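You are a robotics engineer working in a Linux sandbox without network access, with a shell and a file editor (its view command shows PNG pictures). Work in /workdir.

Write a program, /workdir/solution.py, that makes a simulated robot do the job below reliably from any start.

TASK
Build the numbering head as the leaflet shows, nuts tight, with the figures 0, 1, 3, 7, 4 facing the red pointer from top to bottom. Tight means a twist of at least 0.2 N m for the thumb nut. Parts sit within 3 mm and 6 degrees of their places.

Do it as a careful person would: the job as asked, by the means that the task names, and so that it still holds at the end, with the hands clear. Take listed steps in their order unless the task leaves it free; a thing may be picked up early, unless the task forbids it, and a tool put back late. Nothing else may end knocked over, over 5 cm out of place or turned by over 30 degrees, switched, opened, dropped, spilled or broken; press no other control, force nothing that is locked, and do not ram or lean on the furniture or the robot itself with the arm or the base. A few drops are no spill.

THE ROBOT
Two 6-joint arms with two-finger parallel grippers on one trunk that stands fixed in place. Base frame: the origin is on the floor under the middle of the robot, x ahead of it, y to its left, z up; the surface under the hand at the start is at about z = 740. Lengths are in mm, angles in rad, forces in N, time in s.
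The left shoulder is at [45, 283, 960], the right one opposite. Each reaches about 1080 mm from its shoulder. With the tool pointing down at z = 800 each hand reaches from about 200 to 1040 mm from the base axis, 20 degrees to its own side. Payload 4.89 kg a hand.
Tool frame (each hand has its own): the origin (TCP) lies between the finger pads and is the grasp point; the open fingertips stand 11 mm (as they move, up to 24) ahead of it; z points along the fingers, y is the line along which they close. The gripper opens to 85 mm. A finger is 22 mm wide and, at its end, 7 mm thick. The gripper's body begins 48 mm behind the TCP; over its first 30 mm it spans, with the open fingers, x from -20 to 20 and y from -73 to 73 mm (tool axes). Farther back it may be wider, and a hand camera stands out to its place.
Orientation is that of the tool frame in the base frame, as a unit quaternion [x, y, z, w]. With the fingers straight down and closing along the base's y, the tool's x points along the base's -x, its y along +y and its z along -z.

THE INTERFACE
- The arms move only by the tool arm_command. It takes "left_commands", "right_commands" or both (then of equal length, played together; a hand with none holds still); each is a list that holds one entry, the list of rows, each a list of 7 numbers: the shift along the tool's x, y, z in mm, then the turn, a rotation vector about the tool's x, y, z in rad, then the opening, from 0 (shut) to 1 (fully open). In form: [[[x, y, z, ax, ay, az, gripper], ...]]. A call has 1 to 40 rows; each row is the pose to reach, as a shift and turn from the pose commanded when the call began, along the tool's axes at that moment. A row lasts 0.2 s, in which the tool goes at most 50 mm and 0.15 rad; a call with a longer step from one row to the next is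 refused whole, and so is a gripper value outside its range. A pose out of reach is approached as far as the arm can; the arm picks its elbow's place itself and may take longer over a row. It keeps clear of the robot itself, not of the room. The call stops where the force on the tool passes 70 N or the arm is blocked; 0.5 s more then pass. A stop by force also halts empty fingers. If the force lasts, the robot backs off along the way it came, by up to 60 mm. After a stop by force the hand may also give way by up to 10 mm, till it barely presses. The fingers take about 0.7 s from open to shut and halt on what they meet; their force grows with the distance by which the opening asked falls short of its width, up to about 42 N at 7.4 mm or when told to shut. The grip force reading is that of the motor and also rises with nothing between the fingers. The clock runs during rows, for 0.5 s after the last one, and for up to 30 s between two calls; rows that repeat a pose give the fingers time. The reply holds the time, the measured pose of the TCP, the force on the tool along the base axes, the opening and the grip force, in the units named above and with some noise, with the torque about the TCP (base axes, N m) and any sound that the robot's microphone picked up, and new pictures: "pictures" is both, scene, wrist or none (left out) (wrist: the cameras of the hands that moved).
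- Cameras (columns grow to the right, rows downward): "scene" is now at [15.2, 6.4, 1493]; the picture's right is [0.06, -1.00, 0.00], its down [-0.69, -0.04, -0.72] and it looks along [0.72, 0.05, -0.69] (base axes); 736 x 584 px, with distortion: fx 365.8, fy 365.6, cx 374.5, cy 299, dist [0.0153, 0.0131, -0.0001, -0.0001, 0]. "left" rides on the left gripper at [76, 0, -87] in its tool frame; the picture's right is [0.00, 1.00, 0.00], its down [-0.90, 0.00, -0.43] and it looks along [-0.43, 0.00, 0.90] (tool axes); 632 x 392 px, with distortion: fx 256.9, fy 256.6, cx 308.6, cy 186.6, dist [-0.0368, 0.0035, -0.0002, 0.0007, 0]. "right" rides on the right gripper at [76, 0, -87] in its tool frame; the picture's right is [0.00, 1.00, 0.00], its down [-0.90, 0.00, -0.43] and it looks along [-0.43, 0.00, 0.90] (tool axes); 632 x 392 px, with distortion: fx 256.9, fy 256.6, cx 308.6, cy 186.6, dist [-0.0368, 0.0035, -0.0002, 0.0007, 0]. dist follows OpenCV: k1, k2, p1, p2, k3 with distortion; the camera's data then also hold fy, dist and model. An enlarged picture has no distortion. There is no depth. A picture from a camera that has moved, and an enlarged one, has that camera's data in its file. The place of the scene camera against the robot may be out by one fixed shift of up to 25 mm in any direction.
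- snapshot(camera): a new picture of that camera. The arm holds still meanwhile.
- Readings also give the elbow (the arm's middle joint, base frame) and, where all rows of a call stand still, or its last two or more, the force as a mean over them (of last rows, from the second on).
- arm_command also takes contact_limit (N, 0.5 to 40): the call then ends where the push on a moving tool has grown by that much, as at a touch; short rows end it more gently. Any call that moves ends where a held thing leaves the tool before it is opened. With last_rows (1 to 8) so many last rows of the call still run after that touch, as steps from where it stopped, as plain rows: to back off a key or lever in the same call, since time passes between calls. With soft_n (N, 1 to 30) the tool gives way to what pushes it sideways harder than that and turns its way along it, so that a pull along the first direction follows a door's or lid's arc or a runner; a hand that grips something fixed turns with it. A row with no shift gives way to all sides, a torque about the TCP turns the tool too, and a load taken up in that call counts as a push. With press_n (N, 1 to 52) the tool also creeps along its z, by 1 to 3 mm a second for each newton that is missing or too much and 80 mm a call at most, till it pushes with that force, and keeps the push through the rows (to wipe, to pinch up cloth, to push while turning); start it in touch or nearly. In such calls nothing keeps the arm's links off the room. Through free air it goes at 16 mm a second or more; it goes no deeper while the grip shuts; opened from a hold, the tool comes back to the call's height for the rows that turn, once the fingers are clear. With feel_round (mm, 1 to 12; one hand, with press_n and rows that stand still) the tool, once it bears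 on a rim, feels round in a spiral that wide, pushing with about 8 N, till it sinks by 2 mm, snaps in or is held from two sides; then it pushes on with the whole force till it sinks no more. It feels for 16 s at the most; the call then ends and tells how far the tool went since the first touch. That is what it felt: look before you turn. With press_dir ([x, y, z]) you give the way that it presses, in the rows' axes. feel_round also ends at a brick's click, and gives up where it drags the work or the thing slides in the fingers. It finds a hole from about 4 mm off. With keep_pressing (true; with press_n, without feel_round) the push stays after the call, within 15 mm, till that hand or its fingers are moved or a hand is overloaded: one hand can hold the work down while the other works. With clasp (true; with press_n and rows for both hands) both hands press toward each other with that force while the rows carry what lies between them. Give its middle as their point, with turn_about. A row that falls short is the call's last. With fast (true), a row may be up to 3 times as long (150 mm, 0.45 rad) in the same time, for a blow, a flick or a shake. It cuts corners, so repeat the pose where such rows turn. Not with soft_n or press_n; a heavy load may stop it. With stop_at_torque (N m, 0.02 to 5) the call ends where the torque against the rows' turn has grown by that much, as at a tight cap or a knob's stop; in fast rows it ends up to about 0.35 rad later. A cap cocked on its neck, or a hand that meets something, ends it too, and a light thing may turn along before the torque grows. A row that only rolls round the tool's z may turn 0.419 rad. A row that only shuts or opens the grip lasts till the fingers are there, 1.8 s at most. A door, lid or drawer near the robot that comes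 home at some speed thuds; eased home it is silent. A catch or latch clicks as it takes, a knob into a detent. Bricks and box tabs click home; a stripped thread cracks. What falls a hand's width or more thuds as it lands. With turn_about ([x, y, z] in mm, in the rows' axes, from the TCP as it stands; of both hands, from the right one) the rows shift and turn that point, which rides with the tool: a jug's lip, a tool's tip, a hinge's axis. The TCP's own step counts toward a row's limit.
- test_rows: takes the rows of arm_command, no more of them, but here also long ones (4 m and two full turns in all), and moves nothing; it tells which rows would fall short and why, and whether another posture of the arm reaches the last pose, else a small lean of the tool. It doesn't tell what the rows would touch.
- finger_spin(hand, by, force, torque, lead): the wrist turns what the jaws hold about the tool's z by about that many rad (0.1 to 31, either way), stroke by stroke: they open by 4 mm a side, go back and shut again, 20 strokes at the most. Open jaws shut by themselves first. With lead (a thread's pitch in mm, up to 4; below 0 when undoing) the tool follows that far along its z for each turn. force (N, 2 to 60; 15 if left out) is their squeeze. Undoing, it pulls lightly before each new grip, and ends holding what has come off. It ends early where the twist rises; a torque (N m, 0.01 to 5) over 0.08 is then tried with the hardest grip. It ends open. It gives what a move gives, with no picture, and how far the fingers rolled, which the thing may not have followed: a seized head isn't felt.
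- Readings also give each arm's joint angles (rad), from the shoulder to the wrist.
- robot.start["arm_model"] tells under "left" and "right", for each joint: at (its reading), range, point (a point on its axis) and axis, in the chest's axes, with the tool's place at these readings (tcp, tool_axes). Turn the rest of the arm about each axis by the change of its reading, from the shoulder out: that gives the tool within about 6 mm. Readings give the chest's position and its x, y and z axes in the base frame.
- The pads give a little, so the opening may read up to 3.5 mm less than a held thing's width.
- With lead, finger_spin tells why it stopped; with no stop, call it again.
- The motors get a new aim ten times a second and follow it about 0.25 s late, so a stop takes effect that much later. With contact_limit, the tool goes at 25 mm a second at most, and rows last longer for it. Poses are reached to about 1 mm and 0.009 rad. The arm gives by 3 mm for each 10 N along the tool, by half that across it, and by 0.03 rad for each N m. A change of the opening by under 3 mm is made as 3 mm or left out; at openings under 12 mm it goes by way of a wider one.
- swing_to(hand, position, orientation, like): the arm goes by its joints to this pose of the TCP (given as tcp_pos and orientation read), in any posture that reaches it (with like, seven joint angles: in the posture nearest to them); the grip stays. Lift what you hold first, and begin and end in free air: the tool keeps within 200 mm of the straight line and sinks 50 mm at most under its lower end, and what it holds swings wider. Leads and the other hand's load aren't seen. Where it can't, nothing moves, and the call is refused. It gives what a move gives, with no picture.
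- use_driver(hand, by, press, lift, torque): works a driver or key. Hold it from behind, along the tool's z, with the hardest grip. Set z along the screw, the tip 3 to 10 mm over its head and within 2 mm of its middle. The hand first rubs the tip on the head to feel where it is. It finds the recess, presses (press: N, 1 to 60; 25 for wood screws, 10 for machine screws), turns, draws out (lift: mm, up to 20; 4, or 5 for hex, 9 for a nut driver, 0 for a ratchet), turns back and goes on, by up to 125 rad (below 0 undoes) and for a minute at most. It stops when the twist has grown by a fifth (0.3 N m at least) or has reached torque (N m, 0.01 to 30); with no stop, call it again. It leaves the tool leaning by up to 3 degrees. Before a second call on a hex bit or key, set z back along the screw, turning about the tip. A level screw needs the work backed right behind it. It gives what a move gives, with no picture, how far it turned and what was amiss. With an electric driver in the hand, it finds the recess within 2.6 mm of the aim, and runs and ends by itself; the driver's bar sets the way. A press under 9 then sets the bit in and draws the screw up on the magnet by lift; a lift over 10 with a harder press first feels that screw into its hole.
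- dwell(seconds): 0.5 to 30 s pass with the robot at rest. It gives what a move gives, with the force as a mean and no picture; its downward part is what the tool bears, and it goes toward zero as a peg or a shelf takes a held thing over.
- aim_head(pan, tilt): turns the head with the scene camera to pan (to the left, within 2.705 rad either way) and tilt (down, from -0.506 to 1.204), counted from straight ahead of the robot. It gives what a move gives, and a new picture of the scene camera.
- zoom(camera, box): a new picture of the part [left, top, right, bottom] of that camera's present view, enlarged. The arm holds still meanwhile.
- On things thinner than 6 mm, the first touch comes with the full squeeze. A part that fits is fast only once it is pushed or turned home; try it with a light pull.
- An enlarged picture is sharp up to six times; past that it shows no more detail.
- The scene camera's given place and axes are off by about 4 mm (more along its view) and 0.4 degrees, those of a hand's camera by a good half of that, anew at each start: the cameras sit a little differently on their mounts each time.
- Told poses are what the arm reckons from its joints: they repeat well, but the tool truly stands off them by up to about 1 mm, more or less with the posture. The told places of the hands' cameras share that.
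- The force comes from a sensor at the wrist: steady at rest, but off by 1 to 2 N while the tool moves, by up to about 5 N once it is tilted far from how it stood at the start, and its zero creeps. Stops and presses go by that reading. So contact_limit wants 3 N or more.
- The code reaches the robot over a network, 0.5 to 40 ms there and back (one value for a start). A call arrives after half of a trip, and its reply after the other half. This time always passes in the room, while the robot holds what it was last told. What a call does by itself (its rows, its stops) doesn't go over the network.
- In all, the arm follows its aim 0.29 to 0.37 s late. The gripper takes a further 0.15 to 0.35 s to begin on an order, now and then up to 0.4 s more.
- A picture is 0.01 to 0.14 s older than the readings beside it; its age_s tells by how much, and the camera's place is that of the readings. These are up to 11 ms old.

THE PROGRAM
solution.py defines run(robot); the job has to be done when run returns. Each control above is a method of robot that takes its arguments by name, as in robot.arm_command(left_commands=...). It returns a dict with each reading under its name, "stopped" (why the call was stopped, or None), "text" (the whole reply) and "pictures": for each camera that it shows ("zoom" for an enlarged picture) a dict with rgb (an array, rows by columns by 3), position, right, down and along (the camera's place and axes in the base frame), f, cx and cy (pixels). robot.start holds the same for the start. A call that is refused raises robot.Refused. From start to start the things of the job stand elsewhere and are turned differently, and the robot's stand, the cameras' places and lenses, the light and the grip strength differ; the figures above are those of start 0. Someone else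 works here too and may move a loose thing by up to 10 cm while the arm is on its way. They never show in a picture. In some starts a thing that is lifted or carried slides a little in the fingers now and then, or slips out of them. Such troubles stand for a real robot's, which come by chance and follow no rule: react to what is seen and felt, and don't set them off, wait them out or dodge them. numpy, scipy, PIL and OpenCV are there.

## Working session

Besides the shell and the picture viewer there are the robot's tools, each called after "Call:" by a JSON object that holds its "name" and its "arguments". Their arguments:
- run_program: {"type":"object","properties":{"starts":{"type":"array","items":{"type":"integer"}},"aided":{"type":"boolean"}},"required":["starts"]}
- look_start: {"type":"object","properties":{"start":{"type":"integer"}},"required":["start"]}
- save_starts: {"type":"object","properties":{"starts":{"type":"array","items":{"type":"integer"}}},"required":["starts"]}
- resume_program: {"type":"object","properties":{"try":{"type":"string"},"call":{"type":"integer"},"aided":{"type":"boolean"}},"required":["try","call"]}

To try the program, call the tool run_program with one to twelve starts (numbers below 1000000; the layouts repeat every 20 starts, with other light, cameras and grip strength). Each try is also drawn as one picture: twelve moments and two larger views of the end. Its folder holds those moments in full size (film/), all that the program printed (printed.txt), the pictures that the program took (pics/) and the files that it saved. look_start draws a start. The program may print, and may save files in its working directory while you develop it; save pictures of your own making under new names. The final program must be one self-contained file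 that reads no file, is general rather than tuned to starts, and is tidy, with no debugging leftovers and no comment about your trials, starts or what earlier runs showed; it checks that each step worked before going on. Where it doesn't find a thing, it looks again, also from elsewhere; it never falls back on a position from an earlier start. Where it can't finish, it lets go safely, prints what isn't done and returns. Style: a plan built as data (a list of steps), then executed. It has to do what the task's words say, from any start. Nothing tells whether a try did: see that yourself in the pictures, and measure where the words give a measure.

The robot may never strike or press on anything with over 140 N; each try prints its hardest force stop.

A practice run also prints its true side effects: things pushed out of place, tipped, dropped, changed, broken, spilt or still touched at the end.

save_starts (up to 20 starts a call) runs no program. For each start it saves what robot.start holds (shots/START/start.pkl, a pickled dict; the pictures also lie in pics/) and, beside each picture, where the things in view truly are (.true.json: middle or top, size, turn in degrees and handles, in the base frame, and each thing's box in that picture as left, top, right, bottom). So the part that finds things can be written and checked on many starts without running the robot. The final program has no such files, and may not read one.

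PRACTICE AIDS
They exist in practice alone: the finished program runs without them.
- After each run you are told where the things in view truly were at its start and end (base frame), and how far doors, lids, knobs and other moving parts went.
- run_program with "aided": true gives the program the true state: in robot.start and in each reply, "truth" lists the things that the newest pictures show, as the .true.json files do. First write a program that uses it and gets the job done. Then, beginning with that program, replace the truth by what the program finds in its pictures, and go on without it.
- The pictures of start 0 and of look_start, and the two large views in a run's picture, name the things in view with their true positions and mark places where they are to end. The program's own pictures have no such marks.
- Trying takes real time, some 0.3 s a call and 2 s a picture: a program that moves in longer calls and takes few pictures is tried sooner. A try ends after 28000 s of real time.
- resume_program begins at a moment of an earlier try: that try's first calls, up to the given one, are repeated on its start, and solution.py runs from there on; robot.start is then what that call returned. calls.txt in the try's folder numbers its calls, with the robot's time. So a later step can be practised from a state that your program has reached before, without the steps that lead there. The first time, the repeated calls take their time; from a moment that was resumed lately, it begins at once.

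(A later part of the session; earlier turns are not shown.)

```bash
cd /workdir && sed -n 1,420p dev/final.py
```

```text
"""Builds the numbering head: five rings and figure discs, sleeve, cheek, two nuts.

Things are first found with the head camera, then measured with a hand camera by
fitting their known outlines to the picture.  A tool pose is [x, y, z, yaw, tilt]:
yaw turns about the vertical, tilt about the line along which the fingers close.
Lengths are in mm, angles in rad.
"""
from collections.abc import Callable
from copy import copy
from dataclasses import dataclass, field, replace
from functools import cached_property, lru_cache, partial
from itertools import combinations, product

import cv2
import numpy as np
from scipy.spatial.transform import Rotation

# ---------------------------------------------------------------- geometry

UP = np.array([0.0, 0.0, 1.0])
norm = np.linalg.norm


class Trouble(Exception):
    """A step did not go as planned; the table has to be looked at again."""


def unit(vector):
    return vector / norm(vector, axis=-1, keepdims=True)


def wrap(angle):
    return (angle + np.pi) % (2 * np.pi) - np.pi


def heading(angle):
    return np.array([np.cos(angle), np.sin(angle), 0.0])


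def bearing(vector):
    return np.arctan2(vector[1], vector[0])


def turn(rotation_vector):
    return cv2.Rodrigues(np.asarray(rotation_vector, float))[0]


def tool_axes(pose):
    """The tool's axes as columns; with tilt > 0 the fingers lean away from the camera."""
    ahead = heading(pose[3])
    along = np.sin(pose[4]) * ahead - np.cos(pose[4]) * UP
    across = -np.cos(pose[4]) * ahead - np.sin(pose[4]) * UP
    return np.column_stack([across, heading(pose[3] + np.pi / 2), along])


def shifted(pose, shift):
    return np.concatenate([pose[:3] + shift, pose[3:]])


# ---------------------------------------------------------------- the parts

def circle(radius, count=48):
    angles = np.arange(count) * 2 * np.pi / count
    return radius * np.column_stack([np.cos(angles), np.sin(angles)])


def polygon(corners, spacing):
    """The outline through the corners, with points put in between."""
    corners = np.asarray(corners, float)
    return np.vstack([np.linspace(a, b, int(np.ceil(norm(b - a) / spacing)), endpoint=False)
                      for a, b in zip(corners, np.roll(corners, -1, axis=0))])


def rectangle(length, width, spacing):
    return polygon(np.array([[1, 1], [-1, 1], [-1, -1], [1, -1]]) * [length / 2, width / 2], spacing)


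def at_height(outline, z):
    return np.column_stack([outline, np.full(len(outline), float(z))])


def sides(outline, z):
    """Middle points and directions of the pieces of a closed outline."""
    start = at_height(outline, z)
    end = np.roll(start, -1, axis=0)
    return (start + end) / 2, unit(end - start)


def uprights(xy, low, high):
    """Points and directions along a line parallel to z."""
    heights = np.arange(low + 1, high - 0.5, 2.0)
    return np.array([[*xy, z] for z in heights]).reshape(-1, 3), np.tile(UP, (len(heights), 1))


def prism_edges(outline, low, high, eye):
    """The rims and the outermost upright edges of a prism, as far as they are seen from eye."""
    found = []
    for sign, z in ((1, high), (-1, low)):
        points, along = sides(outline, z)
        facing = np.sum((eye - points) * np.cross(along, UP), axis=1) > 0
        seen = facing | (sign * (eye[2] - z) > 0)
        found.append((points[seen], along[seen]))
    return found + [uprights(corner, low, high) for corner in outline[facing != np.roll(facing, 1)]]


def joined(edges):
    return tuple(np.vstack(column) for column in zip(*edges))


@dataclass(eq=False)
class Shape:
    """A prism about z, centred on its origin; its lowest part may be a narrower foot.

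    slide tells how far it can sink between the pads and still be held.
    """
    name: str
    outline: np.ndarray
    height: float
    width: float
    colour: str
    holes: tuple = ()
    faces: int = 0
    foot: float = 0.0
    slide: float = 0.0
    one_way_up: bool = False

    def edges(self, eye):
        """Points and directions of the edges that can be seen from eye."""
        top, under = self.height / 2, self.foot - self.height / 2
        found = prism_edges(self.outline, under, top, eye)
        if abs(eye[2]) - top > 0.25 * norm(eye):
            found += [sides(circle(radius, 32) + [x, 0], np.sign(eye[2]) * top) for x, radius in self.holes]
        if self.foot:
            points, along = joined(prism_edges(circle(FOOT_RADIUS, 32), -top, under, eye))
            passing = points + (eye - points) * (under - points[:, 2:]) / (eye[2] - points[:, 2:])
            in_sight = (points[:, 2] < under) & ((eye[2] < under) | (norm(passing[:, :2], axis=1) > self.width / 2))
            stands_out = (points @ eye > -top * eye[2]) | (-eye[2] < 0.6 * norm(eye))
            found.append((points[in_sight & stands_out], along[in_sight & stands_out]))
        return joined(found)

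    def corners(self):
        return np.vstack([at_height(self.outline, sign * self.height / 2) for sign in (1, -1)])

    def gap_to(self, points):
        """The distance from the box round it to the nearest of the points."""
        return norm(np.maximum(abs(points) - [*self.outline.max(axis=0), self.height / 2], 0), axis=1).min()

    @cached_property
    def skin(self):
        """Points all over its top and sides, for keeping clear of it."""
        spacing = max(4.0, self.width / 30)
        x, y = np.meshgrid(*(np.arange(-limit, limit, spacing) for limit in self.outline.max(axis=0)))
        inside = [cv2.pointPolygonTest(np.float32(self.outline), xy, False) > 0 for xy in zip(x.flat, y.flat)]
        levels = np.linspace(self.height / 2, -self.height / 2, int(self.height / 6) + 1)
        return np.vstack([at_height(np.column_stack([x.flat, y.flat])[inside], self.height / 2)]
                         + [at_height(self.outline[::2], z) for z in levels])


class BaseShape(Shape):
    """The plate with its pointer and posts; x runs towards the pointer."""

    def edges(self, eye):
        top = self.height / 2
        points, along = sides(self.outline, top)
        outward = np.cross(along, UP)
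        facing = np.sum((eye - points) * outward, axis=1) > 0
        core = points - FILLET * outward - UP * np.where(facing, self.height - FILLET, FILLET)[:, None]
        graze = unit(np.cross(along, eye - core))
        graze *= np.sign(np.sum(graze * (core - [0, 0, 0]), axis=1))[:, None]
        found = [(core + FILLET * graze, along), sides(polygon(POINTER, 2.0), top + 1)]
        tip = top + POST_HEIGHT
        for x, radius in POSTS.values():
            side = unit(np.cross(UP, eye - [x, 0, 0]))[:2]
            for sign in (1, -1):
                found.append(uprights([x, 0] + sign * radius * side, top + 20, tip - THREAD_LENGTH))
                found.append(uprights([x, 0] + sign * THREAD_RADIUS * side, tip - THREAD_LENGTH, tip - 1))
            found.append(sides(circle(TIP_RADIUS, 24) + [x, 0], tip))
        return joined(found)


class StackedShape(BaseShape):
    """The base with the cheek on top of the stack."""

    def edges(self, eye):
        rim = sides(CHEEK.outline[::2] + [MIDWAY, 0], self.height / 2 + SLEEVE.height + CHEEK.height - 0.5)
        return joined([super().edges(eye), rim])


FILLET, FOOT_RADIUS = 3.5, 8.0
POINTER = [(41.0, 0.0), (60.0, -9.0), (60.0, 9.0)]
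POSTS = {"front": (14.0, 5.0), "rear": (-40.0, 3.95)}
MIDWAY = -13.0
POST_HEIGHT, THREAD_LENGTH, THREAD_RADIUS, TIP_RADIUS = 111.0, 20.0, 4.0, 3.0

BASE = BaseShape("base", rectangle(130, 110, 4.0), 18, 110, "green")
STACKED_BASE = StackedShape("base", BASE.outline, BASE.height, BASE.width, BASE.colour)
RING = Shape("spacer ring", circle(13), 5, 26, "brass", ((0, 5.3),))
NUT = Shape("thumb nut", circle(13), 14, 26, "brass", ((0, 4.3),), foot=4, one_way_up=True)
SLEEVE = Shape("distance sleeve", circle(9), 90, 18, "black", ((0, 4.5),), slide=30)
CHEEK = Shape("top cheek", rectangle(86, 26, 2.5), 8, 26, "green", ((-27, 4.85), (27, 4.85)), faces=2)
DISC = Shape("figure disc", polygon(circle(24.2, 20)[1::2], 2.5), 13, 46.8, "white", ((0, 5.3),), faces=10,
             one_way_up=True)
POST = Shape("post", circle(5, 16), POST_HEIGHT, 10, "steel")
BOARD = Shape("spacer board", rectangle(300, 60, 2.5), 8, 60, "wood")
RAIL = Shape("rail", rectangle(290, 14, 2.0), 8, 14, "wood")
STAND = Shape("peg stand", circle(35), 10, 70, "wood")
PEG = Shape("peg", circle(4, 16), 20, 8, "wood")
LEAFLET = Shape("leaflet", rectangle(298, 421, 6.0), 2, 421, "white")
COUNTS = {RING: 5, DISC: 5, SLEEVE: 1, CHEEK: 1, NUT: 2}

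TABLE_Z = 740.0
PLATE_Z = TABLE_Z + BASE.height
TIP_Z = PLATE_Z + POST_HEIGHT
RAIL_Z = TABLE_Z + BOARD.height + RAIL.height
LEAFLET_LEAN = 0.48
SAME_PLACE = 12.0


@dataclass(eq=False)
class Thing:
    shape: Shape
    centre: np.ndarray
    axes: np.ndarray = field(default_factory=lambda: np.eye(3))

    @property
    def yaw(self):
        return bearing(self.axes[:, 0])

    @property
    def lean(self):
        return np.arccos(np.clip(self.axes[2, 2], -1, 1))

    @property
    def is_flat(self):
        return np.sin(self.lean) < 0.07

    @property
    def bottom(self):
        return self.corners()[:, 2].min()

    @property
    def top(self):
        return self.corners()[:, 2].max()

    def place(self, points):
        return np.asarray(points, float) @ self.axes.T + self.centre

    def local(self, points):
        return (points - self.centre) @ self.axes

    def corners(self):
        return self.place(self.shape.corners())

    def distance(self, other):
        return norm((self.centre - other.centre)[:2])

    def may_be(self, other):
        """Whether the two may be sightings of the same thing."""
        return self.shape.colour == other.shape.colour and self.distance(other) < SAME_PLACE

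    def covers(self, other):
        """Whether it lies partly over a thing of another colour."""
        gap = other.shape.gap_to(other.local(self.place(self.shape.skin)) * [1, 1, 0])
        return gap == 0 and self.shape.colour != other.shape.colour


def standing(shape, spot, floor=TABLE_Z, yaw=0.0):
    return Thing(shape, np.array([spot[0], spot[1], floor + shape.height / 2]), turn(yaw * UP))


def lying(shape, spot, floor, axes):
    thing = Thing(shape, np.array([spot[0], spot[1], 0.0]), axes)
    return Thing(shape, thing.centre + (floor - thing.bottom) * UP, axes)


def surroundings(thing, margin):
    """Points round a thing, at that distance from it."""
    return np.vstack([thing.corners() + margin * heading(angle) for angle in np.arange(4) * np.pi / 2])


@lru_cache
def ways_to_lie(shape):
    """Orientations, a few mm of outline apart, in which a fallen part may have come to rest."""
    step = min(0.35, 7 / norm(shape.corners(), axis=1).max())
    found = []
    for lean in np.linspace(0, np.pi, 2 * int(np.pi / 2 / step) + 1):
        if shape.one_way_up or lean < 1.6:
            count = int(2 * np.pi * (1 if shape.faces == 2 else np.sin(lean)) / step) + 1
            yaws = np.arange(count) * 2 * np.pi / count if count > 1 or not shape.faces else (0, 0.21, 0.42)
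            found += [turn(yaw * UP) @ turn([0, lean, 0]) for yaw in yaws]
    if shape is CHEEK:
        found = [axes for axes in found if axes[2, 2] > 0.7]
        found += [turn(yaw * UP) @ turn([roll, 0, 0]) for roll in (0.4, 0.8) for yaw in np.arange(0, 2 * np.pi, step)]
    return found


def overturned(thing):
    return Thing(thing.shape, thing.centre, thing.axes * [1, -1, -1])


def levelled(thing):
    """The thing quite flat if it nearly is, and counted as upright if either side may be up."""
    if not thing.is_flat:
        return thing
    flat = Thing(thing.shape, thing.centre, turn(thing.yaw * UP))
    return overturned(flat) if thing.shape.one_way_up and thing.lean > 1 else flat


# ---------------------------------------------------------------- measuring in pictures

USUAL_BRIGHTNESS, MOST_GAIN = 85.0, 3.0


class View:
    """A camera without distortion; axes holds its right, down and along as columns, gain lifts edges in dim places."""

    def __init__(self, picture, eye=None, axes=None):
        self.rgb = picture["rgb"]
        self.eye = np.array(picture["position"] if eye is None else eye, float)
        self.axes = camera_axes(picture) if axes is None else axes
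        self.f, self.middle = picture["f"], np.array([picture["cx"], picture["cy"]])
        self.size = np.array(self.rgb.shape[1::-1])
        self.cover = np.zeros(self.rgb.shape[:2], np.float32)
        self.smooth = cv2.GaussianBlur(self.rgb.astype(np.float32), (0, 0), 1.0)
        self.gain = np.clip(USUAL_BRIGHTNESS / cv2.blur(self.smooth.mean(axis=2) + 5, (41, 41)), 1, MOST_GAIN)

    def project(self, points):
        seen = (points - self.eye) @ self.axes
        return self.middle + self.f * seen[..., :2] / np.maximum(seen[..., 2:], 1.0)

    def box_round(self, points):
        """The zoom box that holds the points."""
        pixels = np.clip(self.project(points), 0, self.size)
        low = np.minimum(np.floor(pixels.min(axis=0)), self.size - 24)
        return [int(v) for v in (*low, *np.maximum(np.ceil(pixels.max(axis=0)), low + 24))]

    def hide(self, points):
        """Leaves out of all measuring what lies behind the convex body with these corners."""
        pixels = np.clip(self.project(points), -2e4, 2e4).astype(np.int32)
        body = cv2.fillConvexPoly(np.zeros_like(self.cover), cv2.convexHull(pixels), float(points[:, 2].max()))
        self.cover = np.maximum(self.cover, cv2.dilate(body, np.ones((5, 5))))

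    def brass_only(self):
        """The same view without the edges that have nothing yellow near them."""
        yellow, view = tint(self.smooth)[..., 1], copy(self)
        view.gain = self.gain * cv2.dilate(np.float32(yellow > np.median(yellow) + 0.22), np.ones((15, 15)))
        return view

    def shows(self, points):
        pixels = self.project(points)
        inside = np.all((pixels >= 2) & (pixels < self.size - 3), axis=-1)
        return inside & (points[..., 2] > sample(self.cover, pixels, cv2.INTER_NEAREST))

    def edge_maps(self, blur, count=8):
        """For each of count directions, how clearly there is an edge across it."""
        image = cv2.GaussianBlur(self.smooth, (0, 0), blur)
        gx, gy = (cv2.Sobel(image, -1, dx, 1 - dx) * (self.gain[..., None] * blur / 8) for dx in (1, 0))
        xx, xy, yy = (np.sum(a * b, axis=2) for a, b in ((gx, gx), (gx, gy), (gy, gy)))
        maps = []
        for angle in np.arange(count) * np.pi / count:
            c, s = np.cos(angle), np.sin(angle)
            across = np.maximum(c * c * xx + 2 * c * s * xy + s * s * yy, 0)
            maps.append(np.sqrt(across) * across / (xx + yy + 1e-3) / (np.sqrt(xx + yy) + 12))
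        return np.array(maps, np.float32)


def tint(rgb):
    """Redness, yellowness and lightness."""
    logs = np.log(rgb + 8)
    return np.stack([logs[..., 0] - logs[..., 1], logs[..., 1] - logs[..., 2], logs.mean(axis=-1)], axis=-1)


def camera_axes(picture):
    return Rotation.from_matrix(np.column_stack([picture[k] for k in ("right", "down", "along")])).as_matrix()


def sample(image, pixels, how=cv2.INTER_LINEAR):
    flat = pixels.reshape(-1, pixels.shape[-2], 2).astype(np.float32)
    return cv2.remap(image, flat, None, how).reshape(pixels.shape[:-1] + image.shape[2:])


def seen_edges(view, thing):
    """The thing's edge points in space, their pixels and the edge normals in the picture."""
    eye = thing.local(view.eye)
    points, along = thing.shape.edges(eye)
    crosswise = abs(along @ unit(eye)) < 0.97
    points, along = points[crosswise], along[crosswise]
    pixels = view.project(thing.place(points))
    tangent = unit(view.project(thing.place(points + 0.1 * along)) - pixels + 1e-9)
    return thing.place(points), pixels, tangent[:, ::-1] * [1, -1]


def search(view, guesses, span, plane, keep):
    """Slides each guess by up to span in a plane; returns those that lie best on edges."""
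    plane = np.eye(3)[:2] if plane is None else plane
    pixel = norm(guesses[0].centre - view.eye) / view.f
    step = max(span / 20, 2.5 * pixel)
    maps = view.edge_maps(round(0.7 * step / pixel))
    ticks = np.arange(-np.ceil(span / step), np.ceil(span / step) + 1) * step
    shifts = np.stack(np.meshgrid(ticks, ticks), axis=-1) @ plane
    peaks = []
    for guess in guesses:
        points, _, normals = seen_edges(view, guess)
        way = np.round(np.arctan2(normals[:, 1], normals[:, 0]) / np.pi * len(maps)).astype(int) % len(maps)
        points = points + shifts[:, :, None]
        column, row = np.moveaxis(np.clip(np.round(view.project(points)), 0, view.size - 1).astype(int), -1, 0)
        score = np.where(view.shows(points), maps[way, row, column], 0.15).mean(axis=-1)
        for i, j in zip(*np.nonzero(score >= cv2.dilate(score, np.ones((3, 3))))):
            peaks.append((score[i, j], Thing(guess.shape, guess.centre + shifts[i, j], guess.axes)))
    return [thing for _, thing in sorted(peaks, key=lambda peak: -peak[0])[:keep]], step / pixel


def edge_offsets(view, pixels, normals, window):
    """How far along each normal the nearest clear edge lies, and how clear it is."""
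    offsets = np.arange(-window - 1.5, window + 1.6, 0.5)
    line = pixels[:, None] + offsets[:, None] * normals[:, None]
    aside = normals[:, None, ::-1] * [1, -1]
    profile = sum(sample(view.smooth, line + k * aside) for k in (-2, 0, 2)) / 3
    slope = norm(profile[:, 2:] - profile[:, :-2], axis=-1) * sample(view.gain, pixels[:, None])
    before, here, after = slope[:, :-2], slope[:, 1:-1], slope[:, 2:]
```

```bash
cd /workdir && sed -n 420,900p dev/final.py
```

```text
    before, here, after = slope[:, :-2], slope[:, 1:-1], slope[:, 2:]
    offsets = offsets[2:-2]
    clearness = np.where((here >= before) & (here > after), here ** 2 / (here ** 2 + 16), 0)
    best = np.argmax(clearness * here ** 0.3 * np.exp(-(offsets / window) ** 2), axis=1)
    before, here, after, clearness = (a[np.arange(len(best)), best] for a in (before, here, after, clearness))
    between = np.clip(0.5 * (before - after) / np.minimum(before - 2 * here + after, -1e-6), -0.5, 0.5)
    return offsets[best] + 0.5 * between, clearness


def refine(view, guess, slack, frame, window):
    """Fits a thing to the picture's edges; returns it and the share of its edges that agree.

    slack tells how far it may be expected to shift along and turn about the frame's axes.
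    """
    thing, state = guess, np.zeros(6)
    for window in np.geomspace(max(window, 4.0), 2.0, 7):
        points, pixels, normals = seen_edges(view, thing)
        shown = view.shows(points)
        if shown.sum() < 30:
            return thing, 0.0
        points, pixels, normals = points[shown], pixels[shown], normals[shown]
        offsets, clearness = edge_offsets(view, pixels, normals, window)
        moves = [*frame.T, *(np.cross(axis, points - thing.centre) for axis in frame.T)]
        slopes = np.column_stack([np.sum((view.project(points + 1e-3 * move) - pixels) * normals, axis=1)
                                  for move in moves]) * 1e3
        change = np.zeros(6)
        for _ in range(4):
            weight = clearness / (1 + ((offsets - slopes @ change) / (0.4 * window)) ** 2) ** 2
            weighted = slopes.T * weight * 2 / window
            change = np.linalg.solve(weighted @ slopes + np.diag(slack ** -2.0),
                                     weighted @ offsets - state / slack ** 2)
        state += change
        thing = Thing(guess.shape, guess.centre + frame @ state[:3], turn(frame @ state[3:]) @ guess.axes)
    return thing, float(np.mean(clearness * np.exp(-((offsets - slopes @ change) / 1.2) ** 2)))


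def least_agreement(view, thing):
    """The share of the thing's edges that agree, for the direction in which it is least; low for a mere line."""
    points, pixels, normals = seen_edges(view, thing)
    offsets, clearness = edge_offsets(view, pixels, normals, 2.0)
    agree = np.where(view.shows(points), clearness * np.exp(-(offsets / 1.2) ** 2), 0.15)
    weights = (normals @ circle(1, 16).T) ** 8
    weights = weights[:, weights.sum(axis=0) > np.median(weights.sum(axis=0)) / 4]
    return np.min(agree @ weights / weights.sum(axis=0))


def measure(view, guesses, span, slack, frame=np.eye(3), plane=None, likely=lambda thing: 1.0):
    """The best fit near any of the guesses, and the share of its edges that agree, times how likely it is."""
    starts, window = search(view, guesses, span, plane, keep=4 + len(guesses) // 15)
    fits = [refine(view, start, np.array(slack, float), frame, 2 * window) for start in starts]
    return max(((thing, quality * likely(thing)) for thing, quality in fits), key=lambda fit: fit[1])


def drawn_figures():
    """The figures 0 to 9 as they are printed on a disc, 4 pixels to the mm."""
    cells = np.zeros((10, 40, 30), np.float32)
    for figure, cell in enumerate(cells):
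        page = cv2.putText(np.zeros((150, 150), np.uint8), str(figure), (20, 120), cv2.FONT_HERSHEY_SIMPLEX, 4, 1, 15)
        left, top, width, height = cv2.boundingRect(page)
        half = 6 if figure == 1 else 11
        cell[4:36, 15 - half:15 + half] = cv2.resize(page[top:top + height, left:left + width], (2 * half, 32))
        cell[:] = cv2.GaussianBlur(cell, (0, 0), 1.5)
    return cells.reshape(10, -1)


FIGURES = drawn_figures()
FIGURE_STEP = np.pi / 5


def figure_cells(view, disc):
    """The brightness all over the ten places on the disc's top where figures stand, and which of them are seen."""
    out, aside = np.meshgrid(17.5 + (np.arange(40) - 19.5) / 4, (np.arange(30) - 14.5) / 4, indexing="ij")
    cell = np.column_stack([out.ravel(), aside.ravel(), np.full(out.size, DISC.height / 2)])
    points = np.array([disc.place(cell @ turn(k * FIGURE_STEP * UP).T) for k in range(10)])
    return sample(view.smooth, view.project(points)).sum(axis=2), view.shows(points).all(axis=1)


def read_disc(view, disc):
    """The disc with its x turned to the figure 0, or None if its figures can't be made out."""
    cells, shown = figure_cells(view, disc)
    if shown.sum() < 4:
        return None
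    ink, drawn = (unit(values - values.mean(axis=1, keepdims=True) + 1e-6) for values in (-cells, FIGURES))
    scores = np.array([np.sum(ink * np.roll(drawn, k, axis=0), axis=1)[shown].mean() for k in range(10)])
    second, best = np.argsort(scores)[-2:]
    if scores[best] - scores[second] < 0.1:
        return None
    return Thing(DISC, disc.centre, disc.axes @ turn(best * FIGURE_STEP * UP))


def figures_on_top(view, disc):
    """The disc with its z to the side that bears the figures, as far as this view tells."""
    facing = unit(view.eye - disc.centre) @ disc.axes[:, 2]
    seen = disc if facing > 0 else overturned(disc)
    cells, shown = figure_cells(view, seen)
    if abs(facing) < 0.3 or shown.sum() < 4:
        return disc
    if np.median((cells.std(axis=1) / cells.mean(axis=1))[shown]) < 0.15:
        return overturned(seen)
    return read_disc(view, seen) or seen


# ---------------------------------------------------------------- finding things on the table

CELL = 2.0
BURNT = 248.0
GRID = np.stack(np.meshgrid(np.arange(450, 1300, CELL), np.arange(-900, 900, CELL), [0.0], indexing="ij"), -1)[:, :, 0]


def colours(views, table):
    """For each of one camera's views, which pixels have which of the things' colours, judged against the table's."""
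    points = GRID + TABLE_Z * UP
    samples = [sample(view.smooth, view.project(points))[table & view.shows(points)] for view in views]
    wood = np.vstack(samples)
    if not len(wood):
        raise Trouble("the table isn't seen")
    warmth = wood[:, 0] / (wood[:, 2] + 1e-3)
    wood = wood[warmth >= min(1.2, warmth.max())]
    hue = np.median(tint(wood[wood[:, 0] <= max(BURNT, wood[:, 0].min())]), axis=0)[:2]
    for view, seen in zip(views, samples):
        red, yellow, light = np.moveaxis(tint(view.smooth) - [*hue, np.median(tint(seen)[:, 2])], 2, 0)
        burnt = view.smooth > BURNT
        yield {"wood": ((abs(red) < 0.07) | burnt[..., 0]) & (abs(yellow) < 0.1) & (light > -0.7),
               "white": (red < -0.08) & (red > -0.32) & (yellow < -0.13) & (light > -0.7) | burnt[..., 2],
               "green": (red < -0.3) & (light < 0.2) & ~burnt[..., 0],
               "brass": (yellow > 0.33) & (light > -1.3),
               "black": light < -1.1}


def colour_share(view, table, thing):
    """How much of the thing's outline in the picture is filled with the thing's colour."""
    hull = cv2.convexHull(np.clip(view.project(thing.corners()), -2e4, 2e4).astype(np.int32))
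    inside = cv2.fillConvexPoly(np.zeros_like(view.cover), hull, 1) > 0
    return np.sum(next(colours([view], table))[thing.shape.colour] & inside) / max(1, inside.sum())


class TableMap:
    """The colours that some cameras' views show, laid out as if seen from straight above."""

    def __init__(self, cameras, table=None):
        ahead = (abs(GRID[..., 0] - 820) < 140) & (abs(GRID[..., 1]) < 520)
        self.views = [view for views in cameras for view in views]
        self.colours = [classes for views in cameras for classes in colours(views, ahead if table is None else table)]
        self.table = table
        if table is None:
            wood = largest_patch(self.layer("wood", TABLE_Z), 12)
            middle, size, angle = cv2.minAreaRect(cv2.findNonZero(wood))
            corners = cv2.boxPoints((middle, (size[0] - 20 / CELL, size[1] - 20 / CELL), angle))
            self.table = cv2.fillConvexPoly(np.zeros_like(wood), corners.astype(np.int32), 1) > 0

    def layer(self, colour, z):
        """Where the colour is seen, if it lies at that height."""
        points, found = GRID + z * UP, np.zeros(GRID.shape[:2], bool)
        for view, classes in zip(self.views, self.colours):
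            seen = sample(classes[colour].astype(np.uint8), view.project(points), cv2.INTER_NEAREST) > 0
            found |= seen & view.shows(points)
        return found.astype(np.uint8)

    def hide(self, points):
        for view in self.views:
            view.hide(points)

    def shows(self, thing):
        return any(view.shows(thing.corners()).mean() > 0.8 for view in self.views)

    def best_view(self, thing):
        return max(self.views, key=lambda view: view.shows(thing.corners()).mean()
                   - 0.1 * norm(view.project(thing.centre) / view.size - 0.5))

    def leaflet(self):
        """The leaflet, found by its white foot; it leans back from there."""
        found = self.matches("white", TABLE_Z, rectangle(40, LEAFLET.width + 6, 50), np.arange(-8, 9) * 0.025, 0.25)
        if not found:
            raise Trouble("the leaflet isn't seen")
        spot, yaw = found[0]
        axes = turn(yaw * UP) @ turn([0, LEAFLET_LEAN - np.pi / 2, 0])
        foot = spot + TABLE_Z * UP - 22 * heading(yaw)
        return Thing(LEAFLET, foot + LEAFLET.outline[:, 0].max() * axes[:, 0], axes)

    def base(self):
        """Where the plate of the base lies, roughly."""
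        share = cv2.blur(self.layer("green", PLATE_Z - 5).astype(np.float32), (65, 65)) * self.table
        if share.max() < 0.4:
            raise Trouble("the base isn't seen")
        return GRID.reshape(-1, 3)[share.argmax()]

    def matches(self, colour, z, outline, yaws=(0.0,), least=0.35):
        """Places and yaws at which the colour fills an outline but not the band round it."""
        layer, half = self.layer(colour, z).astype(np.float32), int(norm(outline, axis=1).max() / CELL) + 10
        scores = []
        for yaw in yaws:
            corners = np.round((at_height(outline, 0) @ turn(yaw * UP).T)[:, 1::-1] / CELL + half)
            inside = cv2.fillConvexPoly(np.zeros((2 * half + 1,) * 2, np.float32), corners.astype(np.int32), 1)
            band = cv2.dilate(inside, np.ones((15, 15))) - inside
            scores.append(cv2.filter2D(layer, -1, inside / inside.sum() - band / band.sum()))
        best, score = np.argmax(scores, axis=0), np.max(scores, axis=0) * self.table
        return [(GRID[at], yaws[best[at]]) for at in peaks(score, least, 1.7 * outline.max())]

    def sleeves(self):
        """Places where something black stands upright."""
        points = GRID + (TABLE_Z + 15) * UP
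        shares = []
        for view, classes in zip(self.views, self.colours):
            black = cv2.blur(classes["black"].astype(np.float32), (5, 5))
            column = np.mean([sample(black, view.project(points + z * UP)) for z in range(-5, 86, 10)], axis=0)
            beside = np.maximum(*(np.roll(column, cells, axis=1) for cells in (-12, 12)))
            shares.append((column - 0.6 * beside) * self.table * view.shows(points))
        return [GRID[at] for at in peaks(np.max(shares, axis=0), 0.6, 150)]

    def patches(self, colour, known):
        """The places where most of the colour is seen, apart from the known things."""
        for thing in known:
            self.hide(surroundings(thing, 5))
        share = cv2.blur(self.layer(colour, TABLE_Z + 11).astype(np.float32), (11, 11)) * self.table
        return [GRID[at] for at in peaks(share, 0.1, 55)]

    def newcomers(self, earlier, known):
        """The places where something other than the known things shows that an earlier map of these views lacks."""
        bare = copy(self)
        bare.views = [copy(view) for view in self.views]
        for view, old, classes in zip(bare.views, earlier.views, self.colours):
            change = np.log(view.smooth + 8) - np.log(old.smooth + 8)
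            classes["new"] = (abs(change - np.median(change, axis=(0, 1))).max(axis=2) > 0.4) & ~classes["wood"]
            view.cover = np.zeros_like(view.cover)
        return bare.patches("new", known)

    def parts(self, base):
        """All loose parts that are seen, each with the place it was seen from."""
        groups = [[standing(DISC, spot, yaw=yaw) for yaw in (0, 0.21, 0.42)]
                  for spot, _ in self.matches("white", TABLE_Z + DISC.height, circle(22))]
        groups += [[standing(RING, spot, RAIL_Z), standing(NUT, spot)]
                   for spot, _ in self.matches("brass", TABLE_Z + NUT.height, RING.outline)]
        groups += [[standing(SLEEVE, spot, TABLE_Z + STAND.height)] for spot in self.sleeves()]
        found = [self.fit(group) for group in groups]
        self.hide(base.corners())
        found += [self.fit([standing(CHEEK, spot, yaw=yaw + more) for more in (-0.1, 0, 0.1)])
                  for spot, yaw in self.matches("green", TABLE_Z + CHEEK.height, CHEEK.outline, HALF_TURN)]
        return [(thing, eye) for thing, eye, quality in found if quality > 0.38]

    def fit(self, guesses):
        view = self.best_view(guesses[0])
        thing, quality = measure(view, guesses, 12, LYING_FLAT)
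        return thing, view.eye, quality


HALF_TURN = np.arange(18) * np.pi / 18
LYING_FLAT = (5, 5, 0.1, 0.001, 0.001, 0.1)


def largest_patch(mask, narrowest):
    """The largest connected patch of the mask, without its thin offshoots."""
    mask = cv2.morphologyEx(mask, cv2.MORPH_OPEN, np.ones((int(narrowest / CELL) | 1,) * 2))
    count, labels, stats, _ = cv2.connectedComponentsWithStats(mask)
    if count < 2:
        raise Trouble("the table isn't seen")
    return (labels == 1 + stats[1:, cv2.CC_STAT_AREA].argmax()).astype(np.uint8)


def peaks(score, least, apart):
    """The grid cells where the score is highest, no two of them close together."""
    score, found = cv2.GaussianBlur(score.astype(np.float32), (0, 0), 1.0), []
    while score.max() > least and len(found) < 12:
        found.append(np.unravel_index(score.argmax(), score.shape))
        cv2.circle(score, (int(found[-1][1]), int(found[-1][0])), int(apart / CELL), 0, cv2.FILLED)
    return found


# ---------------------------------------------------------------- the arms

FULL_OPENING = 85.0
PAD_HALF_WIDTH = 11.0
EYE_IN_TOOL = np.array([75.6, 0.0, -86.6])
TOOL_LENGTH, WRIST_LENGTH, WRIST_OFFSET, LINK_RADIUS, HAND_RADIUS = 242.0, 100.0, 134.0, 55.0, 75.0
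STRETCH, ROLL = 806.0, 2.95
ROW_SHIFT, ROW_TURN, ROWS_A_CALL = 25.0, 0.12, 25
TOUCH_FORCE = 6.0
SMALLEST_VIEW = 32.0


def fingertip(opening):
    """How far the fingertips stand ahead of the TCP."""
    return np.interp(opening, [17, 25, 36, 46, 59, 72, 85], [24, 23.6, 22.8, 21.5, 18.9, 15.5, 11])


def gripper_boxes(opening):
    """Lowest and highest corners of boxes that hold the gripper's half with y > 0."""
    tip, pad = fingertip(opening), opening / 2
    return np.array([[[-PAD_HALF_WIDTH, pad, tip - 8], [PAD_HALF_WIDTH, pad + 8, tip]],
                     [[-PAD_HALF_WIDTH, pad, tip - 36], [PAD_HALF_WIDTH, pad + 15, tip - 8]],
                     [[-20, pad, -78], [20, pad + 31, tip - 36]],
                     [[-20, 8, -55], [20, pad + 8, tip - 40]],
                     [[-15, pad, -48], [15, pad / 2 + 49, -30]],
                     [[-20, 0, -97], [20, 69, -48]],
                     [[-40, 0, -TOOL_LENGTH], [40, 45, -78]],
                     [[38, 0, -125], [98, 25, -78]],
                     [[-63, 0, -135], [-38, 30, -75]]])


def box_corners(boxes):
    return np.stack([boxes[:, choice, range(3)] for choice in np.ndindex(2, 2, 2)], axis=1)


def underside(pose, opening, held=None):
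    """The height of the lowest point of the gripper and of what it holds."""
    points = box_corners(gripper_boxes(opening)).reshape(-1, 3)
    if held is not None:
        points = np.vstack([points, held.corners()])
    return pose[2] + np.min(points @ tool_axes(pose)[2])


def line(start, end):
    """Poses a row apart, up to end."""
    way = end - start
    rows = int(max(norm(way[:3]) / ROW_SHIFT, norm(way[3:]) / ROW_TURN)) + 1
    return list(np.linspace(start, end, rows + 1)[1:])


def path_through(poses):
    return [pose for start, end in zip(poses, poses[1:]) if norm(end - start) > 1e-6 for pose in line(start, end)]


def in_tool(thing, pose):
    axes = tool_axes(pose)
    return Thing(thing.shape, (thing.centre - pose[:3]) @ axes, axes.T @ thing.axes)


class Controls:
    """The robot's controls, with the latest readings."""

    def __init__(self, robot):
        self.robot, self.readings = robot, robot.start

    def call(self, control, **arguments):
        try:
            reply = getattr(self.robot, control)(**arguments)
        except self.robot.Refused as refusal:
            raise Trouble(f"{control} was refused: {refusal}") from refusal
        if "left_tcp_pos" in reply:
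            self.readings = reply
        return reply

    def zoom(self, camera, whole, points):
        return self.call("zoom", camera=camera, box=whole.box_round(points))["pictures"]["zoom"]


class Arm:
    def __init__(self, controls, side):
        start = controls.robot.start
        self.controls, self.side, self.sign = controls, side, 1 if side == "left" else -1
        self.shoulder = np.add(start["chest position"], start["arm_model"][side]["point"][0])
        self.lens = start["pictures"][side]
        self.eye, self.camera_axes = EYE_IN_TOOL, self.axes.T @ camera_axes(self.lens)
        self.home = np.array([480.0, self.sign * 300.0, 1330.0, 0.0, 0.0])
        self.bound = np.inf
        self.asked_opening = FULL_OPENING
        self.held = None

    def reading(self, name):
        return self.controls.readings[f"{self.side}_{name}"]

    @property
    def position(self):
        return np.array(self.reading("tcp_pos"))

    @property
    def axes(self):
        return Rotation.from_quat(self.reading("orientation")).as_matrix()

    @property
    def opening(self):
        return float(self.reading("opening"))

    @property
    def pose(self):
        axes = self.axes
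        yaw = bearing(axes[:, 1]) - np.pi / 2
        return self.unwound(np.array([*self.position, yaw, np.arctan2(axes[:, 2] @ heading(yaw), -axes[2, 2])]))

    @property
    def is_parked(self):
        return norm(self.position - self.drawn_in(self.home)[:3]) < 30

    def from_tool(self, thing):
        return Thing(thing.shape, self.position + self.axes @ thing.centre, self.axes @ thing.axes)

    def to_tool(self, thing):
        return Thing(thing.shape, (thing.centre - self.position) @ self.axes, self.axes.T @ thing.axes)

    # What the arm can reach, and how near it comes to things.

    def posture(self, pose):
        """The bearing of the arm's plane, the wrist's outer and inner joint, and the tool's roll."""
        axes = tool_axes(pose)
        outer = pose[:3] - TOOL_LENGTH * axes[:, 2]
        away = outer - self.shoulder
        swing = bearing(away) + self.sign * np.arcsin(min(1, WRIST_OFFSET / norm(away[:2])))
        link = unit(np.cross(axes[:, 2], heading(swing + np.pi / 2)))
        return swing, outer, outer - WRIST_LENGTH * link, np.arctan2(link @ axes[:, 1], -link @ axes[:, 0])

    def unwound(self, pose):
        swing = self.posture(pose)[0]
        return np.array([*pose[:3], swing + wrap(pose[3] - swing), pose[4]])

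    def shortfall(self, pose):
        swing, _, inner, _ = self.posture(pose)
        return np.hypot((inner - self.shoulder) @ heading(swing), inner[2] - self.shoulder[2]) - STRETCH

    def forearm_end(self, pose):
        swing, _, inner, _ = self.posture(pose)
        return inner + self.sign * WRIST_OFFSET * heading(swing + np.pi / 2)

    def overhang(self, pose):
        """How far the forearm is out past its bound by the table's end, beyond which there may be a wall."""
        return self.sign * self.forearm_end(pose)[1] - self.bound

    def reaches(self, pose, leeway=0.0):
        swing, _, _, roll = self.posture(pose)
        return (max(abs(roll), abs(wrap(pose[3] - swing))) <= ROLL + 0.04 * leeway
                and max(self.shortfall(pose), self.overhang(pose)) <= 3 * leeway)

    def drawn_in(self, pose, by=0.0):
        """The pose moved towards the shoulder by that much, and on till it is within reach and bounds."""
        inward = heading(bearing(self.shoulder - pose[:3]))
        pose = shifted(pose, inward * by)
        for _ in range(4):
            too_far, too_wide = max(0.0, self.shortfall(pose)), max(0.0, self.overhang(pose))
            pose = shifted(pose, inward * too_far - [0, self.sign * too_wide, 0])
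        return pose

    def gaps(self, pose, obstacles, opening, held=None):
        """How far the hand and forearm are from the table (but for the fingers), the parked hand and each obstacle."""
        axes, boxes = tool_axes(pose), gripper_boxes(opening)
        (_, outer, inner, _), forearm = self.posture(pose), self.forearm_end(pose)
        links = np.vstack([outer, inner, np.linspace(forearm, (3 * forearm + self.shoulder) / 4, 4)])
        from_parked = np.minimum(links - self.home[:3] * [1, -1, 1], [np.inf, np.inf, 0])
        gaps = [pose[2] + np.min(box_corners(boxes[2:]) @ axes[2]) - TABLE_Z,
                norm(from_parked, axis=1).min() - LINK_RADIUS - HAND_RADIUS]
        for points in obstacles:
            gap = 100.0
            local = (points - pose[:3]) @ axes
            local = local[np.sum((local + 70 * UP) ** 2, axis=1) < 185 ** 2]
            if len(local):
                if held is not None:
                    gap = held.shape.gap_to(held.local(local))
                local[:, 1] = abs(local[:, 1])
                outside = np.maximum(np.maximum(boxes[:, None, 0] - local, local - boxes[:, None, 1]), 0)
                gap = min(gap, np.sqrt(np.sum(outside ** 2, axis=-1).min()))
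            high = points[points[:, 2] > links[:, 2].min() - LINK_RADIUS - 30]
            if len(high):
                gap = min(gap, norm(high[:, None] - links, axis=-1).min() - LINK_RADIUS)
            gaps.append(gap)
        return np.array(gaps)

    # Moving and looking.

    def play(self, rows, **options):
        """Runs the rows; tells whether they were ended early, as the options asked."""
        rows = [[float(value) for value in (*row, self.asked_opening / FULL_OPENING)] for row in rows]
        stopped = self.controls.call("arm_command", **{f"{self.side}_commands": [rows]}, **options)["stopped"]
        if self.held is not None and ("left the tool" in (stopped or "") or self.opening < self.held.shape.width - 6):
            name, self.held = self.held.shape.name, None
            raise Trouble(f"the {name} slipped out of the fingers")
        if stopped and not options:
            raise Trouble(f"the {self.side} arm was stopped: {stopped}")
        return bool(stopped)

    def follow(self, poses, **options):
        poses = [*poses, poses[-1]]
        for first in range(0, len(poses), ROWS_A_CALL):
            position, axes = self.position, self.axes
            rows = [[*((pose[:3] - position) @ axes), *Rotation.from_matrix(axes.T @ tool_axes(pose)).as_rotvec()]
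                    for pose in poses[first:first + ROWS_A_CALL]]
            if self.play(rows, **options):
                return True
        if norm(self.position - poses[-1][:3]) > 6:
            raise Trouble(f"the {self.side} arm didn't get there")
        return False

    def go(self, pose):
        self.follow(line(self.pose, pose))
```

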